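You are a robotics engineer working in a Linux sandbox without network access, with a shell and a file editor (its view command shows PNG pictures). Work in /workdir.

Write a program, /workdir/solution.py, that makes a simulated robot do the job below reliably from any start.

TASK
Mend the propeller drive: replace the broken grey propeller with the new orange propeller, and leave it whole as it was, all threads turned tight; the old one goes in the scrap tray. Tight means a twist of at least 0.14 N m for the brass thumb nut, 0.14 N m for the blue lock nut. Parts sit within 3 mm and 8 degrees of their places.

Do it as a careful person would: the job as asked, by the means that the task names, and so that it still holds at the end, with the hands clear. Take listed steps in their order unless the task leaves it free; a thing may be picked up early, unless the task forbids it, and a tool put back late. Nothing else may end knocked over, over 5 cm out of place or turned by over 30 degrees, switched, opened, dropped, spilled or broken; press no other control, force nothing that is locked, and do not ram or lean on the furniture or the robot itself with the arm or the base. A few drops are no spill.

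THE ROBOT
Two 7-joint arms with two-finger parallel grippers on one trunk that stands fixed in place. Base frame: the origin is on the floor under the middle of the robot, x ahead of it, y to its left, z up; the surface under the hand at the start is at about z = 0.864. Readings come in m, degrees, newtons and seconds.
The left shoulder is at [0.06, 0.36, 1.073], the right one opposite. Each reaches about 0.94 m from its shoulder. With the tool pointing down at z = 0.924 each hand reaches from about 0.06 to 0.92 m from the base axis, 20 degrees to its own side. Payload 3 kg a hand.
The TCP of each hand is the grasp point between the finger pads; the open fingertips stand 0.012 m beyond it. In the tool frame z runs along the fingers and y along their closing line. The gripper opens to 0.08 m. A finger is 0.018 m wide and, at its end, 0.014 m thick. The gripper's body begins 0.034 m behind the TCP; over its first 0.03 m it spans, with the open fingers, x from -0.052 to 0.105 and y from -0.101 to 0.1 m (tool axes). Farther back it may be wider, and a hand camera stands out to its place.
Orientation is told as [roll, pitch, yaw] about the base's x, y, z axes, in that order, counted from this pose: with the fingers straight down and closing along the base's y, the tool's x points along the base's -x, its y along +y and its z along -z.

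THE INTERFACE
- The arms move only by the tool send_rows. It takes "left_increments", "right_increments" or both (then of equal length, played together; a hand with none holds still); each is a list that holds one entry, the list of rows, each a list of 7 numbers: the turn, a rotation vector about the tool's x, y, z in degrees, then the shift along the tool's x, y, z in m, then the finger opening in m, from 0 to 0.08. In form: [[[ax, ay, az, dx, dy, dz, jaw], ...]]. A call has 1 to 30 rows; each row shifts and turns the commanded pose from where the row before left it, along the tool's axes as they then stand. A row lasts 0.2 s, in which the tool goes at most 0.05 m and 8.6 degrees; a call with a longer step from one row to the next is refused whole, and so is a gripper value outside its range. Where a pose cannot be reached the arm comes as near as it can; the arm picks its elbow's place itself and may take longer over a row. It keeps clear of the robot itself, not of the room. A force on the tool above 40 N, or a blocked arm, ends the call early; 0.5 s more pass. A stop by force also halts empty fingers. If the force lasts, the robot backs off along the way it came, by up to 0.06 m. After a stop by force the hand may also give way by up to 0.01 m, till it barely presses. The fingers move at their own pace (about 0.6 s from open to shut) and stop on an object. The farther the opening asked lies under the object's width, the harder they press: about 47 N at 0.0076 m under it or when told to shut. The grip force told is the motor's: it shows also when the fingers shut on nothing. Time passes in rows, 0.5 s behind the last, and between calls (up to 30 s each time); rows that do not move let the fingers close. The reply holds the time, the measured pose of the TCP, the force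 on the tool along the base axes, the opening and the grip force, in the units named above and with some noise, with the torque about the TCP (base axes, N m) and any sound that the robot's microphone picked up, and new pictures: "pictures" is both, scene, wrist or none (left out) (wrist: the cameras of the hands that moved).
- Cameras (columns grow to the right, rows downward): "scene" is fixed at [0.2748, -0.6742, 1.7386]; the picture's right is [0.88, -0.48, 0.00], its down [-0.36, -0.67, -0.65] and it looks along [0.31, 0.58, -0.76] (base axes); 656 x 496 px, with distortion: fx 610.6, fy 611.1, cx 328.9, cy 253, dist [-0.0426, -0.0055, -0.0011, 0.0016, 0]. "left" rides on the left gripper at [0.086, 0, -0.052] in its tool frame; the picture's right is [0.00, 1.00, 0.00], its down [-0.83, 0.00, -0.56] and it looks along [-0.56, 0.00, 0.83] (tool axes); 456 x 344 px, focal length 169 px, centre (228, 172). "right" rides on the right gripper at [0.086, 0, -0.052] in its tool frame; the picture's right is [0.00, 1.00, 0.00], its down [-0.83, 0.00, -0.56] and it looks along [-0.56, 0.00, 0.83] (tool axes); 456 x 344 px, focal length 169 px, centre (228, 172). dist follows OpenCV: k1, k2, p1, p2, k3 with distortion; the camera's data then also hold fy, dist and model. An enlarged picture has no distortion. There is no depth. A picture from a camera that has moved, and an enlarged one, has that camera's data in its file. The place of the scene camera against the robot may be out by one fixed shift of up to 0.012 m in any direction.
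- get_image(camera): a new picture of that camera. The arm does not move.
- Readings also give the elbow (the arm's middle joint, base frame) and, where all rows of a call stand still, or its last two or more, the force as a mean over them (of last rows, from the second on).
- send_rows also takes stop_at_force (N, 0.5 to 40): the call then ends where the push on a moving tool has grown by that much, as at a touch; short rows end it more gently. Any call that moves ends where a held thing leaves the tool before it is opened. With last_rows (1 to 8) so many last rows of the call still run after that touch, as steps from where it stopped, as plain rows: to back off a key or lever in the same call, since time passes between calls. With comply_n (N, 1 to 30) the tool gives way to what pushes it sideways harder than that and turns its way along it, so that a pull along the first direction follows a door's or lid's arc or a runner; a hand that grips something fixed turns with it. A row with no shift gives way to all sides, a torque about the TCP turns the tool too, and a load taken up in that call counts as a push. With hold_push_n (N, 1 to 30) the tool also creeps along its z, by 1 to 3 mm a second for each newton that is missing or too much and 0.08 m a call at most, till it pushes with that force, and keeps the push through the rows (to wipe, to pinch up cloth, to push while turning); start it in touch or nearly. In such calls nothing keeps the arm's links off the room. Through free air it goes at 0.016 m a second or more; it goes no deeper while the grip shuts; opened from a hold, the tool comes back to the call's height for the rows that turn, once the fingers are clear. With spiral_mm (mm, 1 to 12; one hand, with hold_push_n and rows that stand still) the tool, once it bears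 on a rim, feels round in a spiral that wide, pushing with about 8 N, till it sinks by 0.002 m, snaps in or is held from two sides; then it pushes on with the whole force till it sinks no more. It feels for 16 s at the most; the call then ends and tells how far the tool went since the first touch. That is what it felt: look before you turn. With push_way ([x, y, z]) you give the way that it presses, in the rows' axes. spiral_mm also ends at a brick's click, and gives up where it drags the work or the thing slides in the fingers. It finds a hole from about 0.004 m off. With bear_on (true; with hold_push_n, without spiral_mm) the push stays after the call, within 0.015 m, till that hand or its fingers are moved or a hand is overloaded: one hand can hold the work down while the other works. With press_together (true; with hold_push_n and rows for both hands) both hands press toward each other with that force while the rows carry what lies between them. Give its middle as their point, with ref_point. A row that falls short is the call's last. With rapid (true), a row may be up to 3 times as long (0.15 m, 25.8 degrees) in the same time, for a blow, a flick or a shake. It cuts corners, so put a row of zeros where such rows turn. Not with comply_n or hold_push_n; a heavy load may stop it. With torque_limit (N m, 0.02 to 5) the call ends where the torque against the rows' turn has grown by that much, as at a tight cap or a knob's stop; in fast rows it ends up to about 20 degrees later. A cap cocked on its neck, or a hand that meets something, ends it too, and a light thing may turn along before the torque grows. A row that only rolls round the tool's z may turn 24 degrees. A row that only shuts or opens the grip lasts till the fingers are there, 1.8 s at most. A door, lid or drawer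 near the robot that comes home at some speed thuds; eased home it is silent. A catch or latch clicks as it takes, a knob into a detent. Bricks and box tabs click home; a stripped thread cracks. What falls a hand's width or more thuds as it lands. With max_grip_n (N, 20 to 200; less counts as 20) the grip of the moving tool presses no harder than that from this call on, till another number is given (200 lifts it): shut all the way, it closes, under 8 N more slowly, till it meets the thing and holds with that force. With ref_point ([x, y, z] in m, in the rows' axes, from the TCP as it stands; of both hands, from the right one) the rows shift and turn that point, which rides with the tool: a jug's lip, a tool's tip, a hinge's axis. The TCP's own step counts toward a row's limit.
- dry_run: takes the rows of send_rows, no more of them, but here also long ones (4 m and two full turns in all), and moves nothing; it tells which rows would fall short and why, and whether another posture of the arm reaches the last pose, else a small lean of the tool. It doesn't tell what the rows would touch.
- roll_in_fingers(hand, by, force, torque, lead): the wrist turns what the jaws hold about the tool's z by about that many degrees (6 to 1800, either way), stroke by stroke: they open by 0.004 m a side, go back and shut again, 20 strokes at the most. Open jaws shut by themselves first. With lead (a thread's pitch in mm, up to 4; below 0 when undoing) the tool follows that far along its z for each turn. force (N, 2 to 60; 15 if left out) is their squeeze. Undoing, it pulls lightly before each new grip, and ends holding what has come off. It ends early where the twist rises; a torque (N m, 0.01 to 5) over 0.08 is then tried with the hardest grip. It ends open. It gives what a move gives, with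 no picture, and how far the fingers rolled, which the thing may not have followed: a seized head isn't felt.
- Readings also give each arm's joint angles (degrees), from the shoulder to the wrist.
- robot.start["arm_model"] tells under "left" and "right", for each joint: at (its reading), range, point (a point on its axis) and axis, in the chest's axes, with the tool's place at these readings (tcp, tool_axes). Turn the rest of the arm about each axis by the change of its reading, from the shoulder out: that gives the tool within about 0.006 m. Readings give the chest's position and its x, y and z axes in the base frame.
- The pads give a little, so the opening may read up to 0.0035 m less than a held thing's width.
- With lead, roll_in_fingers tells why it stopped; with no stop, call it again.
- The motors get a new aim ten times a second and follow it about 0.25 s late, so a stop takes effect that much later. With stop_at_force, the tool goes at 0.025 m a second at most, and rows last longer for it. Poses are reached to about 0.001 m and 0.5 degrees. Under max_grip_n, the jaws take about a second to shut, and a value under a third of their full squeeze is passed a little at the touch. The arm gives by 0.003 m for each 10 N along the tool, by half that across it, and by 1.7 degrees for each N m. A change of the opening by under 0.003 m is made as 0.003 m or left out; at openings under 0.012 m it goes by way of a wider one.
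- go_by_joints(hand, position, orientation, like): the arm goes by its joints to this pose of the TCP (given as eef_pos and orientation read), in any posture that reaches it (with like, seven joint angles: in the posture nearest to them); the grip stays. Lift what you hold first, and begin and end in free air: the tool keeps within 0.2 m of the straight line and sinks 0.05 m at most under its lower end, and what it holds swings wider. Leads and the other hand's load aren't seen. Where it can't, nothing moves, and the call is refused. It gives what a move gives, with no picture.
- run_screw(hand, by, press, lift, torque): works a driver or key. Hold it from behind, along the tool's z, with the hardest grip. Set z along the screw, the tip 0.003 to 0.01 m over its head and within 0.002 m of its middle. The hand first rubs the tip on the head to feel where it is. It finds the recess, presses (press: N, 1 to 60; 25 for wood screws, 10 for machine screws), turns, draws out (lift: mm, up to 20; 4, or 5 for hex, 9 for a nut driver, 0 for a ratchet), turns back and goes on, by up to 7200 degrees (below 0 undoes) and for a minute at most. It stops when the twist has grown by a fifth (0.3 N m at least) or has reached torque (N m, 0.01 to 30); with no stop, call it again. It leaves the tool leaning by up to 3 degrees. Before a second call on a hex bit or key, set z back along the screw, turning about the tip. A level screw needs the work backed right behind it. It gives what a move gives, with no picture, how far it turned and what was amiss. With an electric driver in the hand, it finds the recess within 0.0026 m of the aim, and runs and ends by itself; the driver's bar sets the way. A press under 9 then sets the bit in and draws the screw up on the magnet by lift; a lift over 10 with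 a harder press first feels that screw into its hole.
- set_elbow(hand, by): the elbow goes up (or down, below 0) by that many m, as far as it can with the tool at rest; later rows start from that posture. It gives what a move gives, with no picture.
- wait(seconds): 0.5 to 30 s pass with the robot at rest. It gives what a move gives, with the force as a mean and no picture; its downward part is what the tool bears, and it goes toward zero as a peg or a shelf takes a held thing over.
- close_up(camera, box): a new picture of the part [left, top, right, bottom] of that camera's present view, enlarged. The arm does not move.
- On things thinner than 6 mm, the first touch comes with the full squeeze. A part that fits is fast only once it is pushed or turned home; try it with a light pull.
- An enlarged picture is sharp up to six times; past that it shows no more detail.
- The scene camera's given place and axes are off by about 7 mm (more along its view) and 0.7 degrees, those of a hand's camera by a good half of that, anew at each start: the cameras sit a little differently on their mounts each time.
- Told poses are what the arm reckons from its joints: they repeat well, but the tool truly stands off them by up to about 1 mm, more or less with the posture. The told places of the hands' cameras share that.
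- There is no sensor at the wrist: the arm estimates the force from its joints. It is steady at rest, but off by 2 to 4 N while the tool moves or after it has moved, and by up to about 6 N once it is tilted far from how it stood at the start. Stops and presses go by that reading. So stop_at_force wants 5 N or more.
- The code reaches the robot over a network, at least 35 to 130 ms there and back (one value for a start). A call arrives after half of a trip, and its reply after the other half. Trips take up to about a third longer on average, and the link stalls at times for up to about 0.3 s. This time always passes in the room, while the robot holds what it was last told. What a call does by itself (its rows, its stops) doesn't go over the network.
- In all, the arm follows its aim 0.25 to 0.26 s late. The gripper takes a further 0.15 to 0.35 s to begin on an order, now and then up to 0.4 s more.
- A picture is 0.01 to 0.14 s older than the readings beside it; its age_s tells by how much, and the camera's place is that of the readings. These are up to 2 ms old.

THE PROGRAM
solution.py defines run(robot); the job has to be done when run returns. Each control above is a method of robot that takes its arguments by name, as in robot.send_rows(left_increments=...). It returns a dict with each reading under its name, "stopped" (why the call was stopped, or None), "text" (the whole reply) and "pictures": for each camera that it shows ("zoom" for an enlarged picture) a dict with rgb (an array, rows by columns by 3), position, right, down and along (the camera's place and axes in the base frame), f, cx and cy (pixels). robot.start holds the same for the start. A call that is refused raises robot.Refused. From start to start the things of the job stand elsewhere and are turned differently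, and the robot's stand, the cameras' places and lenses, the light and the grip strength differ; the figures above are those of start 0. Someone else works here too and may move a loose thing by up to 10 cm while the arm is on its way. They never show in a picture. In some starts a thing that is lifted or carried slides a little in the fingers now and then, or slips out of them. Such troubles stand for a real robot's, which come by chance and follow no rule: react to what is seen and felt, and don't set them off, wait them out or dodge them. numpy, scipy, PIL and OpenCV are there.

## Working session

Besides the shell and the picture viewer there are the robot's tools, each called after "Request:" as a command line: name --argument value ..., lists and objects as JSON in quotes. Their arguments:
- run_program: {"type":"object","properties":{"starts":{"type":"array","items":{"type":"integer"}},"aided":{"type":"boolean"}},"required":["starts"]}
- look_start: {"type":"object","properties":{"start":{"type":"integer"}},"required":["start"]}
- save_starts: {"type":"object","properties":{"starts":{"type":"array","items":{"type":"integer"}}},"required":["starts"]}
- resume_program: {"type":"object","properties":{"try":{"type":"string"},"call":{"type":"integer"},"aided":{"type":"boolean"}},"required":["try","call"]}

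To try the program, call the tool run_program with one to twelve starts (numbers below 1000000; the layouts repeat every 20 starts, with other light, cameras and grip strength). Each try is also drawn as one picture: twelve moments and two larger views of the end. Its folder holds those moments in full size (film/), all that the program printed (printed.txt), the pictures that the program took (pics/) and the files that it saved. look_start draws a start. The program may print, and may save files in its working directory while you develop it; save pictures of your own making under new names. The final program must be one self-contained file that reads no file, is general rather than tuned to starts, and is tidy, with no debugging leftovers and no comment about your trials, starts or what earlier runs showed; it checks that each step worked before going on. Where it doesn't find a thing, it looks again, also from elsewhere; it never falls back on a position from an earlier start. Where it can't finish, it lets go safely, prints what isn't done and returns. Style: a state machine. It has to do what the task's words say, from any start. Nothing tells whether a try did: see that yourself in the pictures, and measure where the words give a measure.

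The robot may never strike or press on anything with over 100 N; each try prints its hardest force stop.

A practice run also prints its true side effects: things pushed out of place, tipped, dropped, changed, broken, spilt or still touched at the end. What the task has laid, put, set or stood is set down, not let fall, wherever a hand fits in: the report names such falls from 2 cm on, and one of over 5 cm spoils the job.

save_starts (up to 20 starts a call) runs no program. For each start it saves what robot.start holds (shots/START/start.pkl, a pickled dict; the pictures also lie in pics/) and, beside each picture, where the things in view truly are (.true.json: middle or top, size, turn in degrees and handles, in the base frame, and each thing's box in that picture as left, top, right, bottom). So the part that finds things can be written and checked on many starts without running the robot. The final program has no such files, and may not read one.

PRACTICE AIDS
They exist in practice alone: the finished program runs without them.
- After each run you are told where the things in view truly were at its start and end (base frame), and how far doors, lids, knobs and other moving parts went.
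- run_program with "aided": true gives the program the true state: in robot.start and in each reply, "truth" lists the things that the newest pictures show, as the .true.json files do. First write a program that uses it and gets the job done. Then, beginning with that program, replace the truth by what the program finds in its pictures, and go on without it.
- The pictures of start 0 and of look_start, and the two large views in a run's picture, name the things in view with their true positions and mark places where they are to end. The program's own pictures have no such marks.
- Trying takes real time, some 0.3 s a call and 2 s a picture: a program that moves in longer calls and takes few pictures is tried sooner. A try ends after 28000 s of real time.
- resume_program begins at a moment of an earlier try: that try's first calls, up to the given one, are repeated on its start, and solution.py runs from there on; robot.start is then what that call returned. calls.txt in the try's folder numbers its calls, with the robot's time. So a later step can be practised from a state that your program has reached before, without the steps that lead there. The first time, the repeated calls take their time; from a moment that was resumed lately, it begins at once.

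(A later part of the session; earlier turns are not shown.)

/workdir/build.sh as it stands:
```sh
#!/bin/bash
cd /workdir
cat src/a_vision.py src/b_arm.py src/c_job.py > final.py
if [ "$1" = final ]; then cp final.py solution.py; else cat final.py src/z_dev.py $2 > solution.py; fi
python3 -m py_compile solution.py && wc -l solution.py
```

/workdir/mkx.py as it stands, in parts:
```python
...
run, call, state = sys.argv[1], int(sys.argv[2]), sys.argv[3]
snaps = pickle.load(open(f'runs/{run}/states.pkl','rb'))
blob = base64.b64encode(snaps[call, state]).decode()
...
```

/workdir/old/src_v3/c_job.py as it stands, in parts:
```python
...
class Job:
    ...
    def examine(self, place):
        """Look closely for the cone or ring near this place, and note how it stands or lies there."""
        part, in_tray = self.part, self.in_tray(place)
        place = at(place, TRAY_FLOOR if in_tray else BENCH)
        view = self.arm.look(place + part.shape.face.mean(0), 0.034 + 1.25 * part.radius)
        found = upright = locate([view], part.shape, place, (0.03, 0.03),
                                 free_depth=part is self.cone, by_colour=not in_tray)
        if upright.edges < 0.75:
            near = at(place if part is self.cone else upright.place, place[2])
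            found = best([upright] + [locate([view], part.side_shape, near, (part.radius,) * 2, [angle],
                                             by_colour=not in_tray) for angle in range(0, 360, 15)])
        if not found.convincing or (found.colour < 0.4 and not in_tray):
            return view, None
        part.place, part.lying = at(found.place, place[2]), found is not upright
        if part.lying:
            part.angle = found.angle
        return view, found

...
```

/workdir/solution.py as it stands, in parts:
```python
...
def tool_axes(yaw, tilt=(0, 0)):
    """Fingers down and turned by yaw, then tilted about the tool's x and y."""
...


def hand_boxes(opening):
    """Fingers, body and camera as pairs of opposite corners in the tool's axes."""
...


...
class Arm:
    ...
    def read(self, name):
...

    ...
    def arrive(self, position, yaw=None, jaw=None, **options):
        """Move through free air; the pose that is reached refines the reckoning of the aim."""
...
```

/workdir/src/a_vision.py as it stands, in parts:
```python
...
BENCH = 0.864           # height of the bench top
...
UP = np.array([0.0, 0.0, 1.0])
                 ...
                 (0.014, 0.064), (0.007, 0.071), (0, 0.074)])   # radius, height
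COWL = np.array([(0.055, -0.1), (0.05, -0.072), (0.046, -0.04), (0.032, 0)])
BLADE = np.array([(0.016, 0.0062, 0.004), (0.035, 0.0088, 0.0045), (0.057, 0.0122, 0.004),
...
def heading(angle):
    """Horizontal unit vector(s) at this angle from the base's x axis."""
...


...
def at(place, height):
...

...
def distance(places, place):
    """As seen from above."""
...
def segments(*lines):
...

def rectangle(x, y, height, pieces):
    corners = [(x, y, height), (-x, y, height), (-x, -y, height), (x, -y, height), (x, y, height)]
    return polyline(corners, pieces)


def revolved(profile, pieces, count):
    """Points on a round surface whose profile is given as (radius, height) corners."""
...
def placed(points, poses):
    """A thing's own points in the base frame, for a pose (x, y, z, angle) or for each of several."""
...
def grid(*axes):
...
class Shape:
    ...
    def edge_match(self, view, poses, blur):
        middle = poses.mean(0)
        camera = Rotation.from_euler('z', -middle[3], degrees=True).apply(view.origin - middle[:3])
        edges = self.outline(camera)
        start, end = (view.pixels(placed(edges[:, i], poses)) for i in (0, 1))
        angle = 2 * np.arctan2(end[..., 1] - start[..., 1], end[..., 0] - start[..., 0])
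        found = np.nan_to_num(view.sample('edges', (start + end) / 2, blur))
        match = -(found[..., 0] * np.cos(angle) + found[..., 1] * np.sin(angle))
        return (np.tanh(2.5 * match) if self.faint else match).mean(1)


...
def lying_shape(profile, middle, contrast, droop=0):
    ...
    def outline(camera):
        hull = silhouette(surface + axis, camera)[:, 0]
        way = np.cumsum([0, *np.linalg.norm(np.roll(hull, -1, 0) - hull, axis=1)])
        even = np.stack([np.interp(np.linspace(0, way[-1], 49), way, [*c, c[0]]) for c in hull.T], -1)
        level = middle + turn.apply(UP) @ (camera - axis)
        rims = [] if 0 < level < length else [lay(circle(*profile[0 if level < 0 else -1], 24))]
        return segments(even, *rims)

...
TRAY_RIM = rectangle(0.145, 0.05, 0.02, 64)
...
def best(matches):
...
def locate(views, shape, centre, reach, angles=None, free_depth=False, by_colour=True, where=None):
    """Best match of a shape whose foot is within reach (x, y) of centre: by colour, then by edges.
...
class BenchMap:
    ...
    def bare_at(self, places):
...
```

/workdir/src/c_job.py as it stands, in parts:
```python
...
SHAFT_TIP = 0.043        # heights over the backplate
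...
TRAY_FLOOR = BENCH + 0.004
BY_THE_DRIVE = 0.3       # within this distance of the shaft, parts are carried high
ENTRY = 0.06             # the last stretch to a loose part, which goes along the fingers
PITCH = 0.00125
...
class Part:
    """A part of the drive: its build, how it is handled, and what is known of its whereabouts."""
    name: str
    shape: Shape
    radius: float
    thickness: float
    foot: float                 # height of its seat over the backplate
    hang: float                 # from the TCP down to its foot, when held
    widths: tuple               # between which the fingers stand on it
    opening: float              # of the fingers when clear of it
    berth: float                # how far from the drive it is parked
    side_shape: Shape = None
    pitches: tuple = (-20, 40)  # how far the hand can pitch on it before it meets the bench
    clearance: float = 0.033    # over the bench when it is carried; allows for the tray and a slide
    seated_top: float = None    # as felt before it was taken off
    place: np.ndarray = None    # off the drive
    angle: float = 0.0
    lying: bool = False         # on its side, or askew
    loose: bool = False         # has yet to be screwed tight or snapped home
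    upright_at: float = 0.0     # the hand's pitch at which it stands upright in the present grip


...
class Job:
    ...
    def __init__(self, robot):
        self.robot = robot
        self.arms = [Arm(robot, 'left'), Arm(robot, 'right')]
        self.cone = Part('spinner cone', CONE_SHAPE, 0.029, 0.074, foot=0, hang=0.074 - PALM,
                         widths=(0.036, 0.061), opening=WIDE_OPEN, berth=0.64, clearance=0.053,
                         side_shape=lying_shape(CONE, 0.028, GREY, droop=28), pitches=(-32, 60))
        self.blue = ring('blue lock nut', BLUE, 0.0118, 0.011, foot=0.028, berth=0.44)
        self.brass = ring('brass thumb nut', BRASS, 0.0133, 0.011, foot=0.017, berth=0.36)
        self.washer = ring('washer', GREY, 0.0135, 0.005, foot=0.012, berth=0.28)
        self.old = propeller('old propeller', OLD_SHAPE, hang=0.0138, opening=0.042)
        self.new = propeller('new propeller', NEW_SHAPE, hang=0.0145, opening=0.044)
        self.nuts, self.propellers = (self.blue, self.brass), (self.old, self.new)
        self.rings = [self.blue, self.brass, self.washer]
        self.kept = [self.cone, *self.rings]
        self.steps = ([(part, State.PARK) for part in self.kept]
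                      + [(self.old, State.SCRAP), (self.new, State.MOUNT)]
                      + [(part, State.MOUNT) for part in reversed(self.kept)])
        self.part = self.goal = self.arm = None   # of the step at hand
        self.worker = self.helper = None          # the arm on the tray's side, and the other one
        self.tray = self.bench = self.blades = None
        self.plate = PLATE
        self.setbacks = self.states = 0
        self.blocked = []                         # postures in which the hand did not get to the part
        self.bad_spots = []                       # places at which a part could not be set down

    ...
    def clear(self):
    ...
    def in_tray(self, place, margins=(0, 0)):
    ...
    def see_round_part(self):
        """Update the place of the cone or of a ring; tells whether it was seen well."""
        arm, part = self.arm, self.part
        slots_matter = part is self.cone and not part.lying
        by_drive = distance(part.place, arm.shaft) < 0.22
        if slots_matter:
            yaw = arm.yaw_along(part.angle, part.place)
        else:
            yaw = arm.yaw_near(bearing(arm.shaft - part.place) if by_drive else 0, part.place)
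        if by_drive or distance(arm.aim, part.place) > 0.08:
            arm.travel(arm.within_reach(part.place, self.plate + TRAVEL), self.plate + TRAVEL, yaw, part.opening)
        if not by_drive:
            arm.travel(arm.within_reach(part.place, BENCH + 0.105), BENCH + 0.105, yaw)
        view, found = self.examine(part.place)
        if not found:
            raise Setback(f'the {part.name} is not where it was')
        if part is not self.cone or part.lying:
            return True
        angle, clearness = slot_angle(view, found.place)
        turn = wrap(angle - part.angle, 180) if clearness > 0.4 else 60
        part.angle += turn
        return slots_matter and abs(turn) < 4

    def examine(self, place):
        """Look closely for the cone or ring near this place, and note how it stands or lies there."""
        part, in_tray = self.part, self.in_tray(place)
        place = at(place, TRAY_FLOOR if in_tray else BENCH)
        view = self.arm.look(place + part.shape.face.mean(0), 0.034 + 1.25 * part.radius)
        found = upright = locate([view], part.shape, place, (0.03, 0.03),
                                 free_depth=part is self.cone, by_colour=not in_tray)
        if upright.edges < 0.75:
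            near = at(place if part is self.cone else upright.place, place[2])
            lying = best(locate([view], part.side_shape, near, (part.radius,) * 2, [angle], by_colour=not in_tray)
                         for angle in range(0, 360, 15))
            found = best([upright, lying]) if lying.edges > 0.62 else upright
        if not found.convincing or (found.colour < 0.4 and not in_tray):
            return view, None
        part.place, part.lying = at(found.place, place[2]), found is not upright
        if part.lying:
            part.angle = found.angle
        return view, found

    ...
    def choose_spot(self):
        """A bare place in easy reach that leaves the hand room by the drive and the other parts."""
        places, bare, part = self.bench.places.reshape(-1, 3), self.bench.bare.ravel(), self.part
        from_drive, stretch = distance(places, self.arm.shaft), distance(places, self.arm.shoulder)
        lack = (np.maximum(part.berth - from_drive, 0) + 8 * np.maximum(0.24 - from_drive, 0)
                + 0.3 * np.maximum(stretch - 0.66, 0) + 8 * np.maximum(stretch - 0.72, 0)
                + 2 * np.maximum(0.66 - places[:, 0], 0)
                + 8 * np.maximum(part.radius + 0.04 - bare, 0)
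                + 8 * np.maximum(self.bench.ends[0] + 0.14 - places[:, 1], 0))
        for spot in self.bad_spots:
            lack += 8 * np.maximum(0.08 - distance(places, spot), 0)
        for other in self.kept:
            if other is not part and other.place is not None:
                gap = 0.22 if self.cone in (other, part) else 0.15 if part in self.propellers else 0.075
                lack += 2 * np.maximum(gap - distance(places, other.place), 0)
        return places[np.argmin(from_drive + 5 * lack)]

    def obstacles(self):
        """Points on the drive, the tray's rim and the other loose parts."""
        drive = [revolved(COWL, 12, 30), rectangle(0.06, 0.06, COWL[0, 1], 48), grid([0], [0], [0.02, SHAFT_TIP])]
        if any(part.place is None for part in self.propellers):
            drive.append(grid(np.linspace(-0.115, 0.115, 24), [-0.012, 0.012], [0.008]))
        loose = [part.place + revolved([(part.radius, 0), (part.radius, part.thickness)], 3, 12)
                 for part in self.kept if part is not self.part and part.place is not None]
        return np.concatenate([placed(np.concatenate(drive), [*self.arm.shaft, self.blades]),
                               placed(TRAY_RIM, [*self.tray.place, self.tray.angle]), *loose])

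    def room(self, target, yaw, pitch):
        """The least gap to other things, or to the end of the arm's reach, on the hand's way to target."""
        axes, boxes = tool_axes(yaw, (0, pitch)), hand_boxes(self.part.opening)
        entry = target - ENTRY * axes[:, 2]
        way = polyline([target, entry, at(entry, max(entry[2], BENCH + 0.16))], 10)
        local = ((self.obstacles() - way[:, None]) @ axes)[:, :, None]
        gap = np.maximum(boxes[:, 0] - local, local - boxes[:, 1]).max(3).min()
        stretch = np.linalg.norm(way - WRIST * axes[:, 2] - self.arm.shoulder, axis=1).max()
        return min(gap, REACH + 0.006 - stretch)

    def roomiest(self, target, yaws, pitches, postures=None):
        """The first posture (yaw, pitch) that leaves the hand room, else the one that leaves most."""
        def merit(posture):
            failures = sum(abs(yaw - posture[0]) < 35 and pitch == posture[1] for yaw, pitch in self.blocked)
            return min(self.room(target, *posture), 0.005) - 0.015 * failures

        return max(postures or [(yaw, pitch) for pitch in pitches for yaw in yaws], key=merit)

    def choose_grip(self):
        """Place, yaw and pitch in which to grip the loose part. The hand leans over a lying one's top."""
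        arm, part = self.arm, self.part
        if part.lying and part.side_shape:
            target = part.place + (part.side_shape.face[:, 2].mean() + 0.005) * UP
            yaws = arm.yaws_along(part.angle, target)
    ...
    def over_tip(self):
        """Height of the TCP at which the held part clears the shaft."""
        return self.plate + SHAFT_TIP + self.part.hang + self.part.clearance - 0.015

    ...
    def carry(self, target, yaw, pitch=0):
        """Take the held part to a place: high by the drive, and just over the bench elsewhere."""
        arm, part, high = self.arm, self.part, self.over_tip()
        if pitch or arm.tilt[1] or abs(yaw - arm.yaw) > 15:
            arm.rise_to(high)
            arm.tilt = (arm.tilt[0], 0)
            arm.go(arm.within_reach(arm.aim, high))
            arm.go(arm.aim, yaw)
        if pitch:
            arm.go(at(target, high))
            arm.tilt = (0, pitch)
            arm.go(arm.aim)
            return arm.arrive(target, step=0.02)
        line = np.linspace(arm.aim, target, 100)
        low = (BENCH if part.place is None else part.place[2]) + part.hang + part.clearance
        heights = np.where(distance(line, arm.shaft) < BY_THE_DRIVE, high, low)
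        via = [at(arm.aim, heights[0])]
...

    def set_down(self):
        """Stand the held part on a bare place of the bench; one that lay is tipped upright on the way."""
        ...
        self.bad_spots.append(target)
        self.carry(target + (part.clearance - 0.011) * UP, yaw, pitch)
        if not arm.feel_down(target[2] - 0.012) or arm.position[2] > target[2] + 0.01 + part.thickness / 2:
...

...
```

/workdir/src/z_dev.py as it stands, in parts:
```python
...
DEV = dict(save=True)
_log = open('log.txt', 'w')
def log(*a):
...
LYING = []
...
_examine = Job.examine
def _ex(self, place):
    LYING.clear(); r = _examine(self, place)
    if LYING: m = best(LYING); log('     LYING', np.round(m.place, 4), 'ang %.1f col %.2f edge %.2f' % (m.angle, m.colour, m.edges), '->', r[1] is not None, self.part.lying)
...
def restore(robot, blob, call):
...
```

```bash
cd /workdir && cat > ed.py <<'E'
def sub(path, pairs):
    s=open(path).read()
    for a,b in pairs:
        assert s.count(a)==1,(s.count(a),a)
        s=s.replace(a,b)
    open(path,'w').write(s)
def between(path, a, b, new):
    s=open(path).read(); assert s.count(a)==1,(s.count(a),a); i=s.index(a); j=s.index(b,i)
    open(path,'w').write(s[:i]+new+s[j:])
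E
python3 - <<'E'
from ed import *
sub('src/a_vision.py',[("(np.tanh(2.5 * match) if self.faint","(0.84 * np.tanh(2.5 * match) if self.faint")])
J='src/c_job.py'
sub(J,[
("""            lying = best(locate([view], part.side_shape, near, (part.radius,) * 2, [angle], by_colour=not in_tray)
                         for angle in range(0, 360, 15))
            found = best([upright, lying]) if lying.edges > 0.62 else upright
        if not found.convincing or (found.colour < 0.4 and not in_tray):
""","""            found = best([upright] + [locate([view], part.side_shape, near, (part.radius,) * 2, [angle],
                                             by_colour=not in_tray) for angle in range(0, 360, 15)])
        if found.score < (1.12 if in_tray else 1.6) - 0.18 * expected:
"""),
("def examine(self, place):","def examine(self, place, expected=False):"),
("view, found = self.examine(part.place)","view, found = self.examine(part.place, expected=True)"),
("""BY_THE_DRIVE = 0.3       # within this distance of the shaft, parts are carried high
""","""BERTH = 0.03             # that hand and load give other things sideways
"""),
("""    clearance: float = 0.033    # over the bench when it is carried; allows for the tray and a slide
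""","""    clearance: float = 0.02     # under it when it is carried; allows for a slide in the fingers
"""),
("berth=0.64, clearance=0.053,","berth=0.64, clearance=0.034,"),
("self.part.hang + self.part.clearance - 0.015","self.part.hang + self.part.clearance"),
("self.carry(target + (part.clearance - 0.011) * UP, yaw, pitch)","self.carry(target + (part.clearance - 0.004) * UP, yaw, pitch)"),
])
s=open(J).read().replace('part.berth','part.parking').replace('berth=','parking=').replace('    berth: float                # how far','    parking: float              # how far'); open(J,'w').write(s)
between(J,"    def obstacles(self):","    def room(self",'''    def obstacles(self):
        """Points on the drive, the tray's rim and the other parts."""
        on_drive = [*self.arm.shaft, self.blades]
        drive = [revolved(COWL, 12, 30), rectangle(0.06, 0.06, COWL[0, 1], 48), grid([0], [0], [0.02, SHAFT_TIP])]
        points = [placed(np.concatenate(drive), on_drive), placed(TRAY_RIM, [*self.tray.place, self.tray.angle])]
        for part in {*self.kept, *self.propellers} - {self.part}:
            if part in self.propellers:
                blades = grid(np.linspace(-BLADE_TIP, BLADE_TIP, 26), [-0.012, 0.012], [0.01])
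                points.append(placed(blades, on_drive if part.place is None else [*part.place, part.angle]))
            elif part.place is not None:
                points.append(part.place + revolved([(part.radius, 0), (part.radius, part.thickness)], 3, 12))
        return np.concatenate(points)

    def least_heights(self, places, yaw):
        """How low the TCP may be at these places for hand and load to pass over everything."""
        part, points, gap = self.part, self.obstacles(), 0.018
        length, bottom = BLADE_TIP if part in self.propellers else part.radius, part.hang + part.clearance
        load = [(-length, -part.radius, 0), (length, part.radius, bottom - gap)]
        low, high = np.array([*hand_boxes(part.opening), load]).swapaxes(0, 1)
        local = ((points - places[:, None]) @ tool_axes(yaw))[:, :, None]
        under = ((low - BERTH < local) & (local < high + BERTH))[..., :2].all(3)
        over_bench = BENCH + bottom + 0.025 * (self.bench.bare_at(places) < part.radius)
        return np.maximum(over_bench, (under * (points[:, 2:] + high[:, 2] + gap)).max((1, 2)))

    def way_past_tray(self, start, end):
        """Corners of a way that leads along the tray's side rather than over it."""
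        along, across = heading(self.tray.angle + np.array([0, 90]))
        side = min((self.tray.place + sign * 0.125 * across for sign in (-1, 1)), key=lambda p: abs(p[0] - 0.72))
        corners = [] if self.in_tray(end) else [side - 0.16 * along, side + 0.16 * along]
        corners = [corner for corner in corners if ((corner - start) @ along) * ((end - corner) @ along) > 0]
        return [start, *sorted(corners, key=lambda corner: distance(corner, start)), end]

''')
between(J,"        line = np.linspace(arm.aim, target, 100)","    def set_down(self):",'''        corners, via = self.way_past_tray(arm.aim, target), []
        for start, end in zip(corners, corners[1:]):
            via += list(np.linspace(start, end, int(distance(start, end) / 0.02) + 2)[1:])
        via = np.array([arm.aim, *via])
        heights = np.maximum(self.least_heights(via, arm.yaw), self.least_heights(via, yaw))
        via[:, 2] = (heights - 2 * distance(via[:, None], via)).max(1)
        arm.arrive(target, yaw, via=straightened(via))

''')
sub(J,[('"""Take the held part to a place: high by the drive, and just over the bench elsewhere."""','"""Take the held part to a place, no higher over the bench than the things on the way require."""')])
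sub('src/a_vision.py',[
("""COWL = np""","""BLADE_TIP = 0.127
COWL = np"""),
("""def rectangle(""",'''def straightened(points):
    """The same line, without those points that lie straight between their neighbours."""
    bends = np.linalg.norm(np.diff(points, 2, axis=0), axis=1) > 0.002
    return points[[True, *bends, True]]


def rectangle('''),
])
sub('src/z_dev.py',[("def _ex(self, place):\n    LYING.clear(); r = _examine(self, place)","def _ex(self, place, **k):\n    LYING.clear(); r = _examine(self, place, **k)")])
E
./build.sh dev; cat > t9.py <<'E'
import sys,pickle,base64,numpy as np
src=open('solution.py').read().replace("open('log.txt', 'w')","open('/dev/null','w')"); exec(src)
class R: start={}; Refused=Exception
def show(run,call,state,target):
    sn=pickle.load(open(f'runs/{run}/states.pkl','rb')); key=[k for k in sorted(sn) if k[1]==state][call]
    job=restore(R(),base64.b64encode(sn[key]),0); job.bad_spots=[]
    arm=job.arm; part=job.part
    t=at(arm.shaft,job.over_tip()) if state=='mount' else job.choose_spot()+(part.hang+part.clearance-.004)*UP if state=='park' else at(job.tray.place,0.91)
    arm.arrive=lambda target,yaw,via: print(part.name,state,'yaw %.0f'%arm.yaw,' '.join('(%.3f %.3f %.3f)'%tuple(p) for p in [arm.aim,*via,target]))
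    job.carry(t,arm.yaw)
for k in range(4): show('023_start20',k,'park',None)
show('023_start20',0,'scrap',None)
for k in range(5): show('023_start20',k,'mount',None)
E
python3 t9.py
```

```text
1529 solution.py
spinner cone park yaw -91 (0.676 0.019 1.077) (0.676 0.019 1.093) (0.701 0.068 1.093) (0.709 0.084 1.060) (0.742 0.149 1.060) (0.750 0.165 1.024) (0.758 0.181 1.016) (0.767 0.197 0.980) (0.767 0.216 0.970) (0.767 0.235 0.938) (0.767 0.517 0.938) (0.755 0.533 0.938) (0.743 0.549 0.958) (0.731 0.565 0.938) (0.660 0.660 0.938) (0.660 0.660 0.934)
blue lock nut park yaw 70 (0.675 0.020 1.051) (0.675 0.020 1.052) (0.692 0.052 1.052) (0.700 0.068 1.019) (0.733 0.133 1.019) (0.742 0.149 1.016) (0.750 0.165 1.016) (0.758 0.181 0.980) (0.767 0.197 0.970) (0.765 0.256 0.970) (0.765 0.276 0.931) (0.764 0.295 0.914) (0.760 0.452 0.914) (0.760 0.452 0.893)
brass thumb nut park yaw 70 (0.675 0.020 1.051) (0.675 0.020 1.052) (0.692 0.052 1.052) (0.700 0.068 1.019) (0.742 0.149 1.019) (0.750 0.165 1.016) (0.758 0.181 0.980) (0.767 0.197 0.970) (0.766 0.254 0.970) (0.766 0.273 0.932) (0.765 0.292 0.914) (0.764 0.368 0.914) (0.764 0.368 0.893)
washer park yaw -90 (0.675 0.020 1.051) (0.675 0.020 1.052) (0.692 0.052 1.052) (0.700 0.068 1.019) (0.725 0.117 1.019) (0.733 0.133 1.016) (0.758 0.181 1.016) (0.767 0.197 0.980) (0.766 0.215 0.970) (0.765 0.252 0.897) (0.764 0.288 0.897) (0.764 0.288 0.893)
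old propeller scrap yaw -91 (0.675 0.020 1.051) (0.675 0.020 1.053) (0.663 0.171 1.053) (0.661 0.190 1.015) (0.660 0.209 1.000) (0.657 0.247 0.924) (0.648 0.360 0.923) (0.648 0.360 0.910)
new propeller mount yaw 90 (0.628 -0.281 0.925) (0.628 -0.281 0.898) (0.637 -0.224 0.898) (0.640 -0.205 0.934) (0.646 -0.168 1.010) (0.649 -0.149 1.015) (0.652 -0.130 1.053) (0.675 0.020 1.053) (0.675 0.020 1.054)
washer mount yaw -91 (0.815 0.232 0.902) (0.815 0.232 0.931) (0.799 0.222 0.970) (0.766 0.202 0.970) (0.758 0.185 0.979) (0.750 0.169 1.016) (0.733 0.136 1.016) (0.725 0.119 1.019) (0.700 0.069 1.019) (0.691 0.053 1.052) (0.675 0.020 1.052) (0.675 0.020 1.053)
brass thumb nut mount yaw -91 (0.765 0.367 0.902) (0.765 0.367 0.914) (0.765 0.349 0.908) (0.765 0.330 0.897) (0.766 0.257 0.897) (0.766 0.220 0.970) (0.766 0.202 0.970) (0.758 0.185 0.979) (0.750 0.169 1.016) (0.733 0.136 1.016) (0.725 0.119 1.019) (0.700 0.069 1.019) (0.691 0.053 1.052) (0.675 0.020 1.052) (0.675 0.020 1.053)
blue lock nut mount yaw -91 (0.762 0.451 0.902) (0.762 0.451 0.914) (0.763 0.355 0.914) (0.764 0.336 0.897) (0.765 0.259 0.897) (0.765 0.240 0.932) (0.766 0.221 0.970) (0.766 0.202 0.970) (0.758 0.185 0.979) (0.750 0.169 1.016) (0.733 0.136 1.016) (0.725 0.119 1.019) (0.700 0.069 1.019) (0.691 0.053 1.052) (0.675 0.020 1.052) (0.675 0.020 1.053)
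spinner cone mount yaw -90 (0.660 0.661 0.928) (0.660 0.661 0.938) (0.734 0.568 0.938) (0.747 0.553 0.958) (0.759 0.537 0.938) (0.771 0.522 0.938) (0.771 0.503 0.952) (0.768 0.352 0.952) (0.768 0.334 0.938) (0.767 0.240 0.938) (0.766 0.221 0.970) (0.766 0.202 0.979) (0.758 0.185 1.016) (0.750 0.169 1.023) (0.741 0.152 1.060) (0.708 0.086 1.060) (0.700 0.069 1.093) (0.675 0.020 1.093) (0.675 0.020 1.093)
```

```bash
cd /workdir && python3 - <<'E'
from ed import *
J='src/c_job.py'
between('src/a_vision.py',"def straightened(points):","def rectangle(",'''def evenly(points, step=None, count=None):
    """Points at equal distances along a line: this many, or no farther apart than the step."""
    way = np.cumsum([0, *np.linalg.norm(np.diff(points, axis=0), axis=1)])
    marks = np.linspace(0, way[-1], count or int(way[-1] / step) + 2)
    return np.stack([np.interp(marks, way, c) for c in np.transpose(points)], -1)


''')
sub('src/a_vision.py',[("""        way = np.cumsum([0, *np.linalg.norm(np.roll(hull, -1, 0) - hull, axis=1)])
        even = np.stack([np.interp(np.linspace(0, way[-1], 49), way, [*c, c[0]]) for c in hull.T], -1)
""",""),("return segments(even, *rims)","return segments(evenly([*hull, hull[0]], count=49), *rims)")])
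between(J,"        corners, via = self.way_past_tray","    def set_down(self):",'''        way = evenly(self.way_past_tray(at(arm.aim, BENCH), at(target, BENCH)), 0.01)
        heights = np.maximum(self.least_heights(way, arm.yaw), self.least_heights(way, yaw))
        way[:, 2] = (heights - 2 * distance(way[:, None], way)).max(1)
        arm.arrive(target, yaw, via=evenly(way, 0.047))

''')
sub(J,[("hand_boxes(part.opening), load]","hand_boxes(2 * part.radius), load]"),
("""        over_bench = BENCH + bottom + 0.025 * (self.bench.bare_at(places) < part.radius)
        return np.maximum(over_bench, (under""","""        uneven = (self.bench.bare_at(places) < part.radius) | (self.arm is self.helper)
        return np.maximum(BENCH + bottom + 0.025 * uneven, (under""")])
E
./build.sh dev; cat >> t9.py <<'E'
sn=pickle.load(open('runs/023_start20/states.pkl','rb')); key=[k for k in sorted(sn) if k[1]=='mount'][4]
job=restore(R(),base64.b64encode(sn[key]),0)
print([(p.name,p.place,p.angle) for p in (*job.kept,*job.propellers)], job.tray)
b=job.bench.bare; cv2.imwrite('v.png',cv2.resize(np.clip(128+b*2000,0,255).astype(np.uint8)[::-1,::-1],None,fx=2.5,fy=2.5))
E
python3 t9.py
```

```text
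1525 solution.py
spinner cone park yaw -91 (0.676 0.019 1.077) (0.676 0.019 1.093) (0.696 0.059 1.093) (0.710 0.086 1.067) (0.729 0.123 1.060) (0.749 0.162 1.058) (0.758 0.180 1.018) (0.767 0.199 0.978) (0.767 0.233 0.957) (0.767 0.268 0.938) (0.767 0.313 0.938) (0.767 0.359 0.938) (0.767 0.404 0.938) (0.767 0.449 0.938) (0.767 0.494 0.938) (0.755 0.534 0.941) (0.736 0.559 0.952) (0.714 0.588 0.938) (0.687 0.624 0.938) (0.660 0.660 0.938) (0.660 0.660 0.934)
blue lock nut park yaw 70 (0.675 0.020 1.051) (0.675 0.020 1.052) (0.694 0.057 1.046) (0.709 0.085 1.019) (0.730 0.126 1.019) (0.749 0.163 1.010) (0.760 0.184 0.972) (0.766 0.229 0.970) (0.765 0.269 0.960) (0.764 0.290 0.919) (0.763 0.324 0.897) (0.762 0.367 0.903) (0.761 0.397 0.897) (0.761 0.428 0.904) (0.760 0.452 0.897) (0.760 0.452 0.893)
brass thumb nut park yaw 70 (0.675 0.020 1.051) (0.675 0.020 1.052) (0.694 0.057 1.046) (0.708 0.084 1.019) (0.730 0.125 1.019) (0.748 0.162 1.009) (0.759 0.183 0.971) (0.766 0.228 0.970) (0.766 0.266 0.958) (0.765 0.287 0.917) (0.765 0.322 0.897) (0.764 0.368 0.897) (0.764 0.368 0.893)
washer park yaw -90 (0.675 0.020 1.051) (0.675 0.020 1.052) (0.694 0.057 1.052) (0.705 0.079 1.021) (0.724 0.115 1.019) (0.743 0.152 1.016) (0.756 0.177 0.992) (0.766 0.205 0.970) (0.766 0.232 0.946) (0.765 0.252 0.908) (0.764 0.288 0.897) (0.764 0.288 0.893)
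old propeller scrap yaw -91 (0.675 0.020 1.051) (0.675 0.020 1.053) (0.671 0.066 1.053) (0.668 0.112 1.053) (0.664 0.159 1.053) (0.662 0.189 1.026) (0.660 0.214 0.990) (0.658 0.235 0.949) (0.655 0.268 0.923) (0.652 0.314 0.923) (0.648 0.360 0.923) (0.648 0.360 0.910)
new propeller mount yaw 90 (0.628 -0.281 0.925) (0.628 -0.281 0.923) (0.635 -0.239 0.923) (0.641 -0.202 0.935) (0.644 -0.183 0.972) (0.647 -0.164 1.010) (0.650 -0.141 1.043) (0.656 -0.105 1.053) (0.662 -0.064 1.053) (0.669 -0.022 1.053) (0.675 0.020 1.053) (0.675 0.020 1.054)
washer mount yaw -91 (0.815 0.232 0.902) (0.815 0.232 0.951) (0.787 0.215 0.970) (0.757 0.185 0.977) (0.748 0.165 1.016) (0.728 0.125 1.019) (0.707 0.084 1.019) (0.694 0.057 1.046) (0.675 0.020 1.052) (0.675 0.020 1.053)
brass thumb nut mount yaw -91 (0.765 0.367 0.902) (0.765 0.367 0.911) (0.765 0.326 0.897) (0.766 0.280 0.897) (0.766 0.249 0.926) (0.766 0.229 0.967) (0.759 0.188 0.978) (0.749 0.168 1.016) (0.729 0.127 1.019) (0.708 0.086 1.019) (0.694 0.058 1.047) (0.675 0.020 1.052) (0.675 0.020 1.053)
blue lock nut mount yaw -91 (0.762 0.451 0.902) (0.762 0.451 0.911) (0.762 0.406 0.911) (0.763 0.360 0.911) (0.764 0.320 0.897) (0.765 0.274 0.897) (0.765 0.246 0.928) (0.766 0.225 0.969) (0.758 0.186 0.979) (0.748 0.165 1.016) (0.728 0.125 1.019) (0.707 0.084 1.019) (0.694 0.057 1.047) (0.675 0.020 1.052) (0.675 0.020 1.053)
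spinner cone mount yaw -90 (0.660 0.661 0.928) (0.660 0.661 0.938) (0.689 0.625 0.938) (0.718 0.589 0.938) (0.740 0.561 0.956) (0.760 0.536 0.938) (0.771 0.501 0.952) (0.770 0.454 0.952) (0.769 0.408 0.952) (0.769 0.362 0.952) (0.768 0.323 0.938) (0.767 0.277 0.938) (0.767 0.236 0.949) (0.766 0.204 0.972) (0.756 0.183 1.012) (0.747 0.164 1.053) (0.728 0.127 1.060) (0.709 0.087 1.064) (0.696 0.061 1.093) (0.675 0.020 1.093) (0.675 0.020 1.093)
[('spinner cone', array([0.66041692, 0.66129511, 0.864     ]), -90.0821898943477), ('blue lock nut', None, 70.02810654258289), ('brass thumb nut', None, 70.02810654258911), ('washer', None, -90.49647143544378), ('old propeller', array([0.64472, 0.36384, 0.868  ]), 34.08280369892498), ('new propeller', None, 90.35912383760416)] Found(place=array([0.64364, 0.36384, 0.864  ]), angle=89.1, colour=0.9647491646031932, edges=0.6297034274676068)
```

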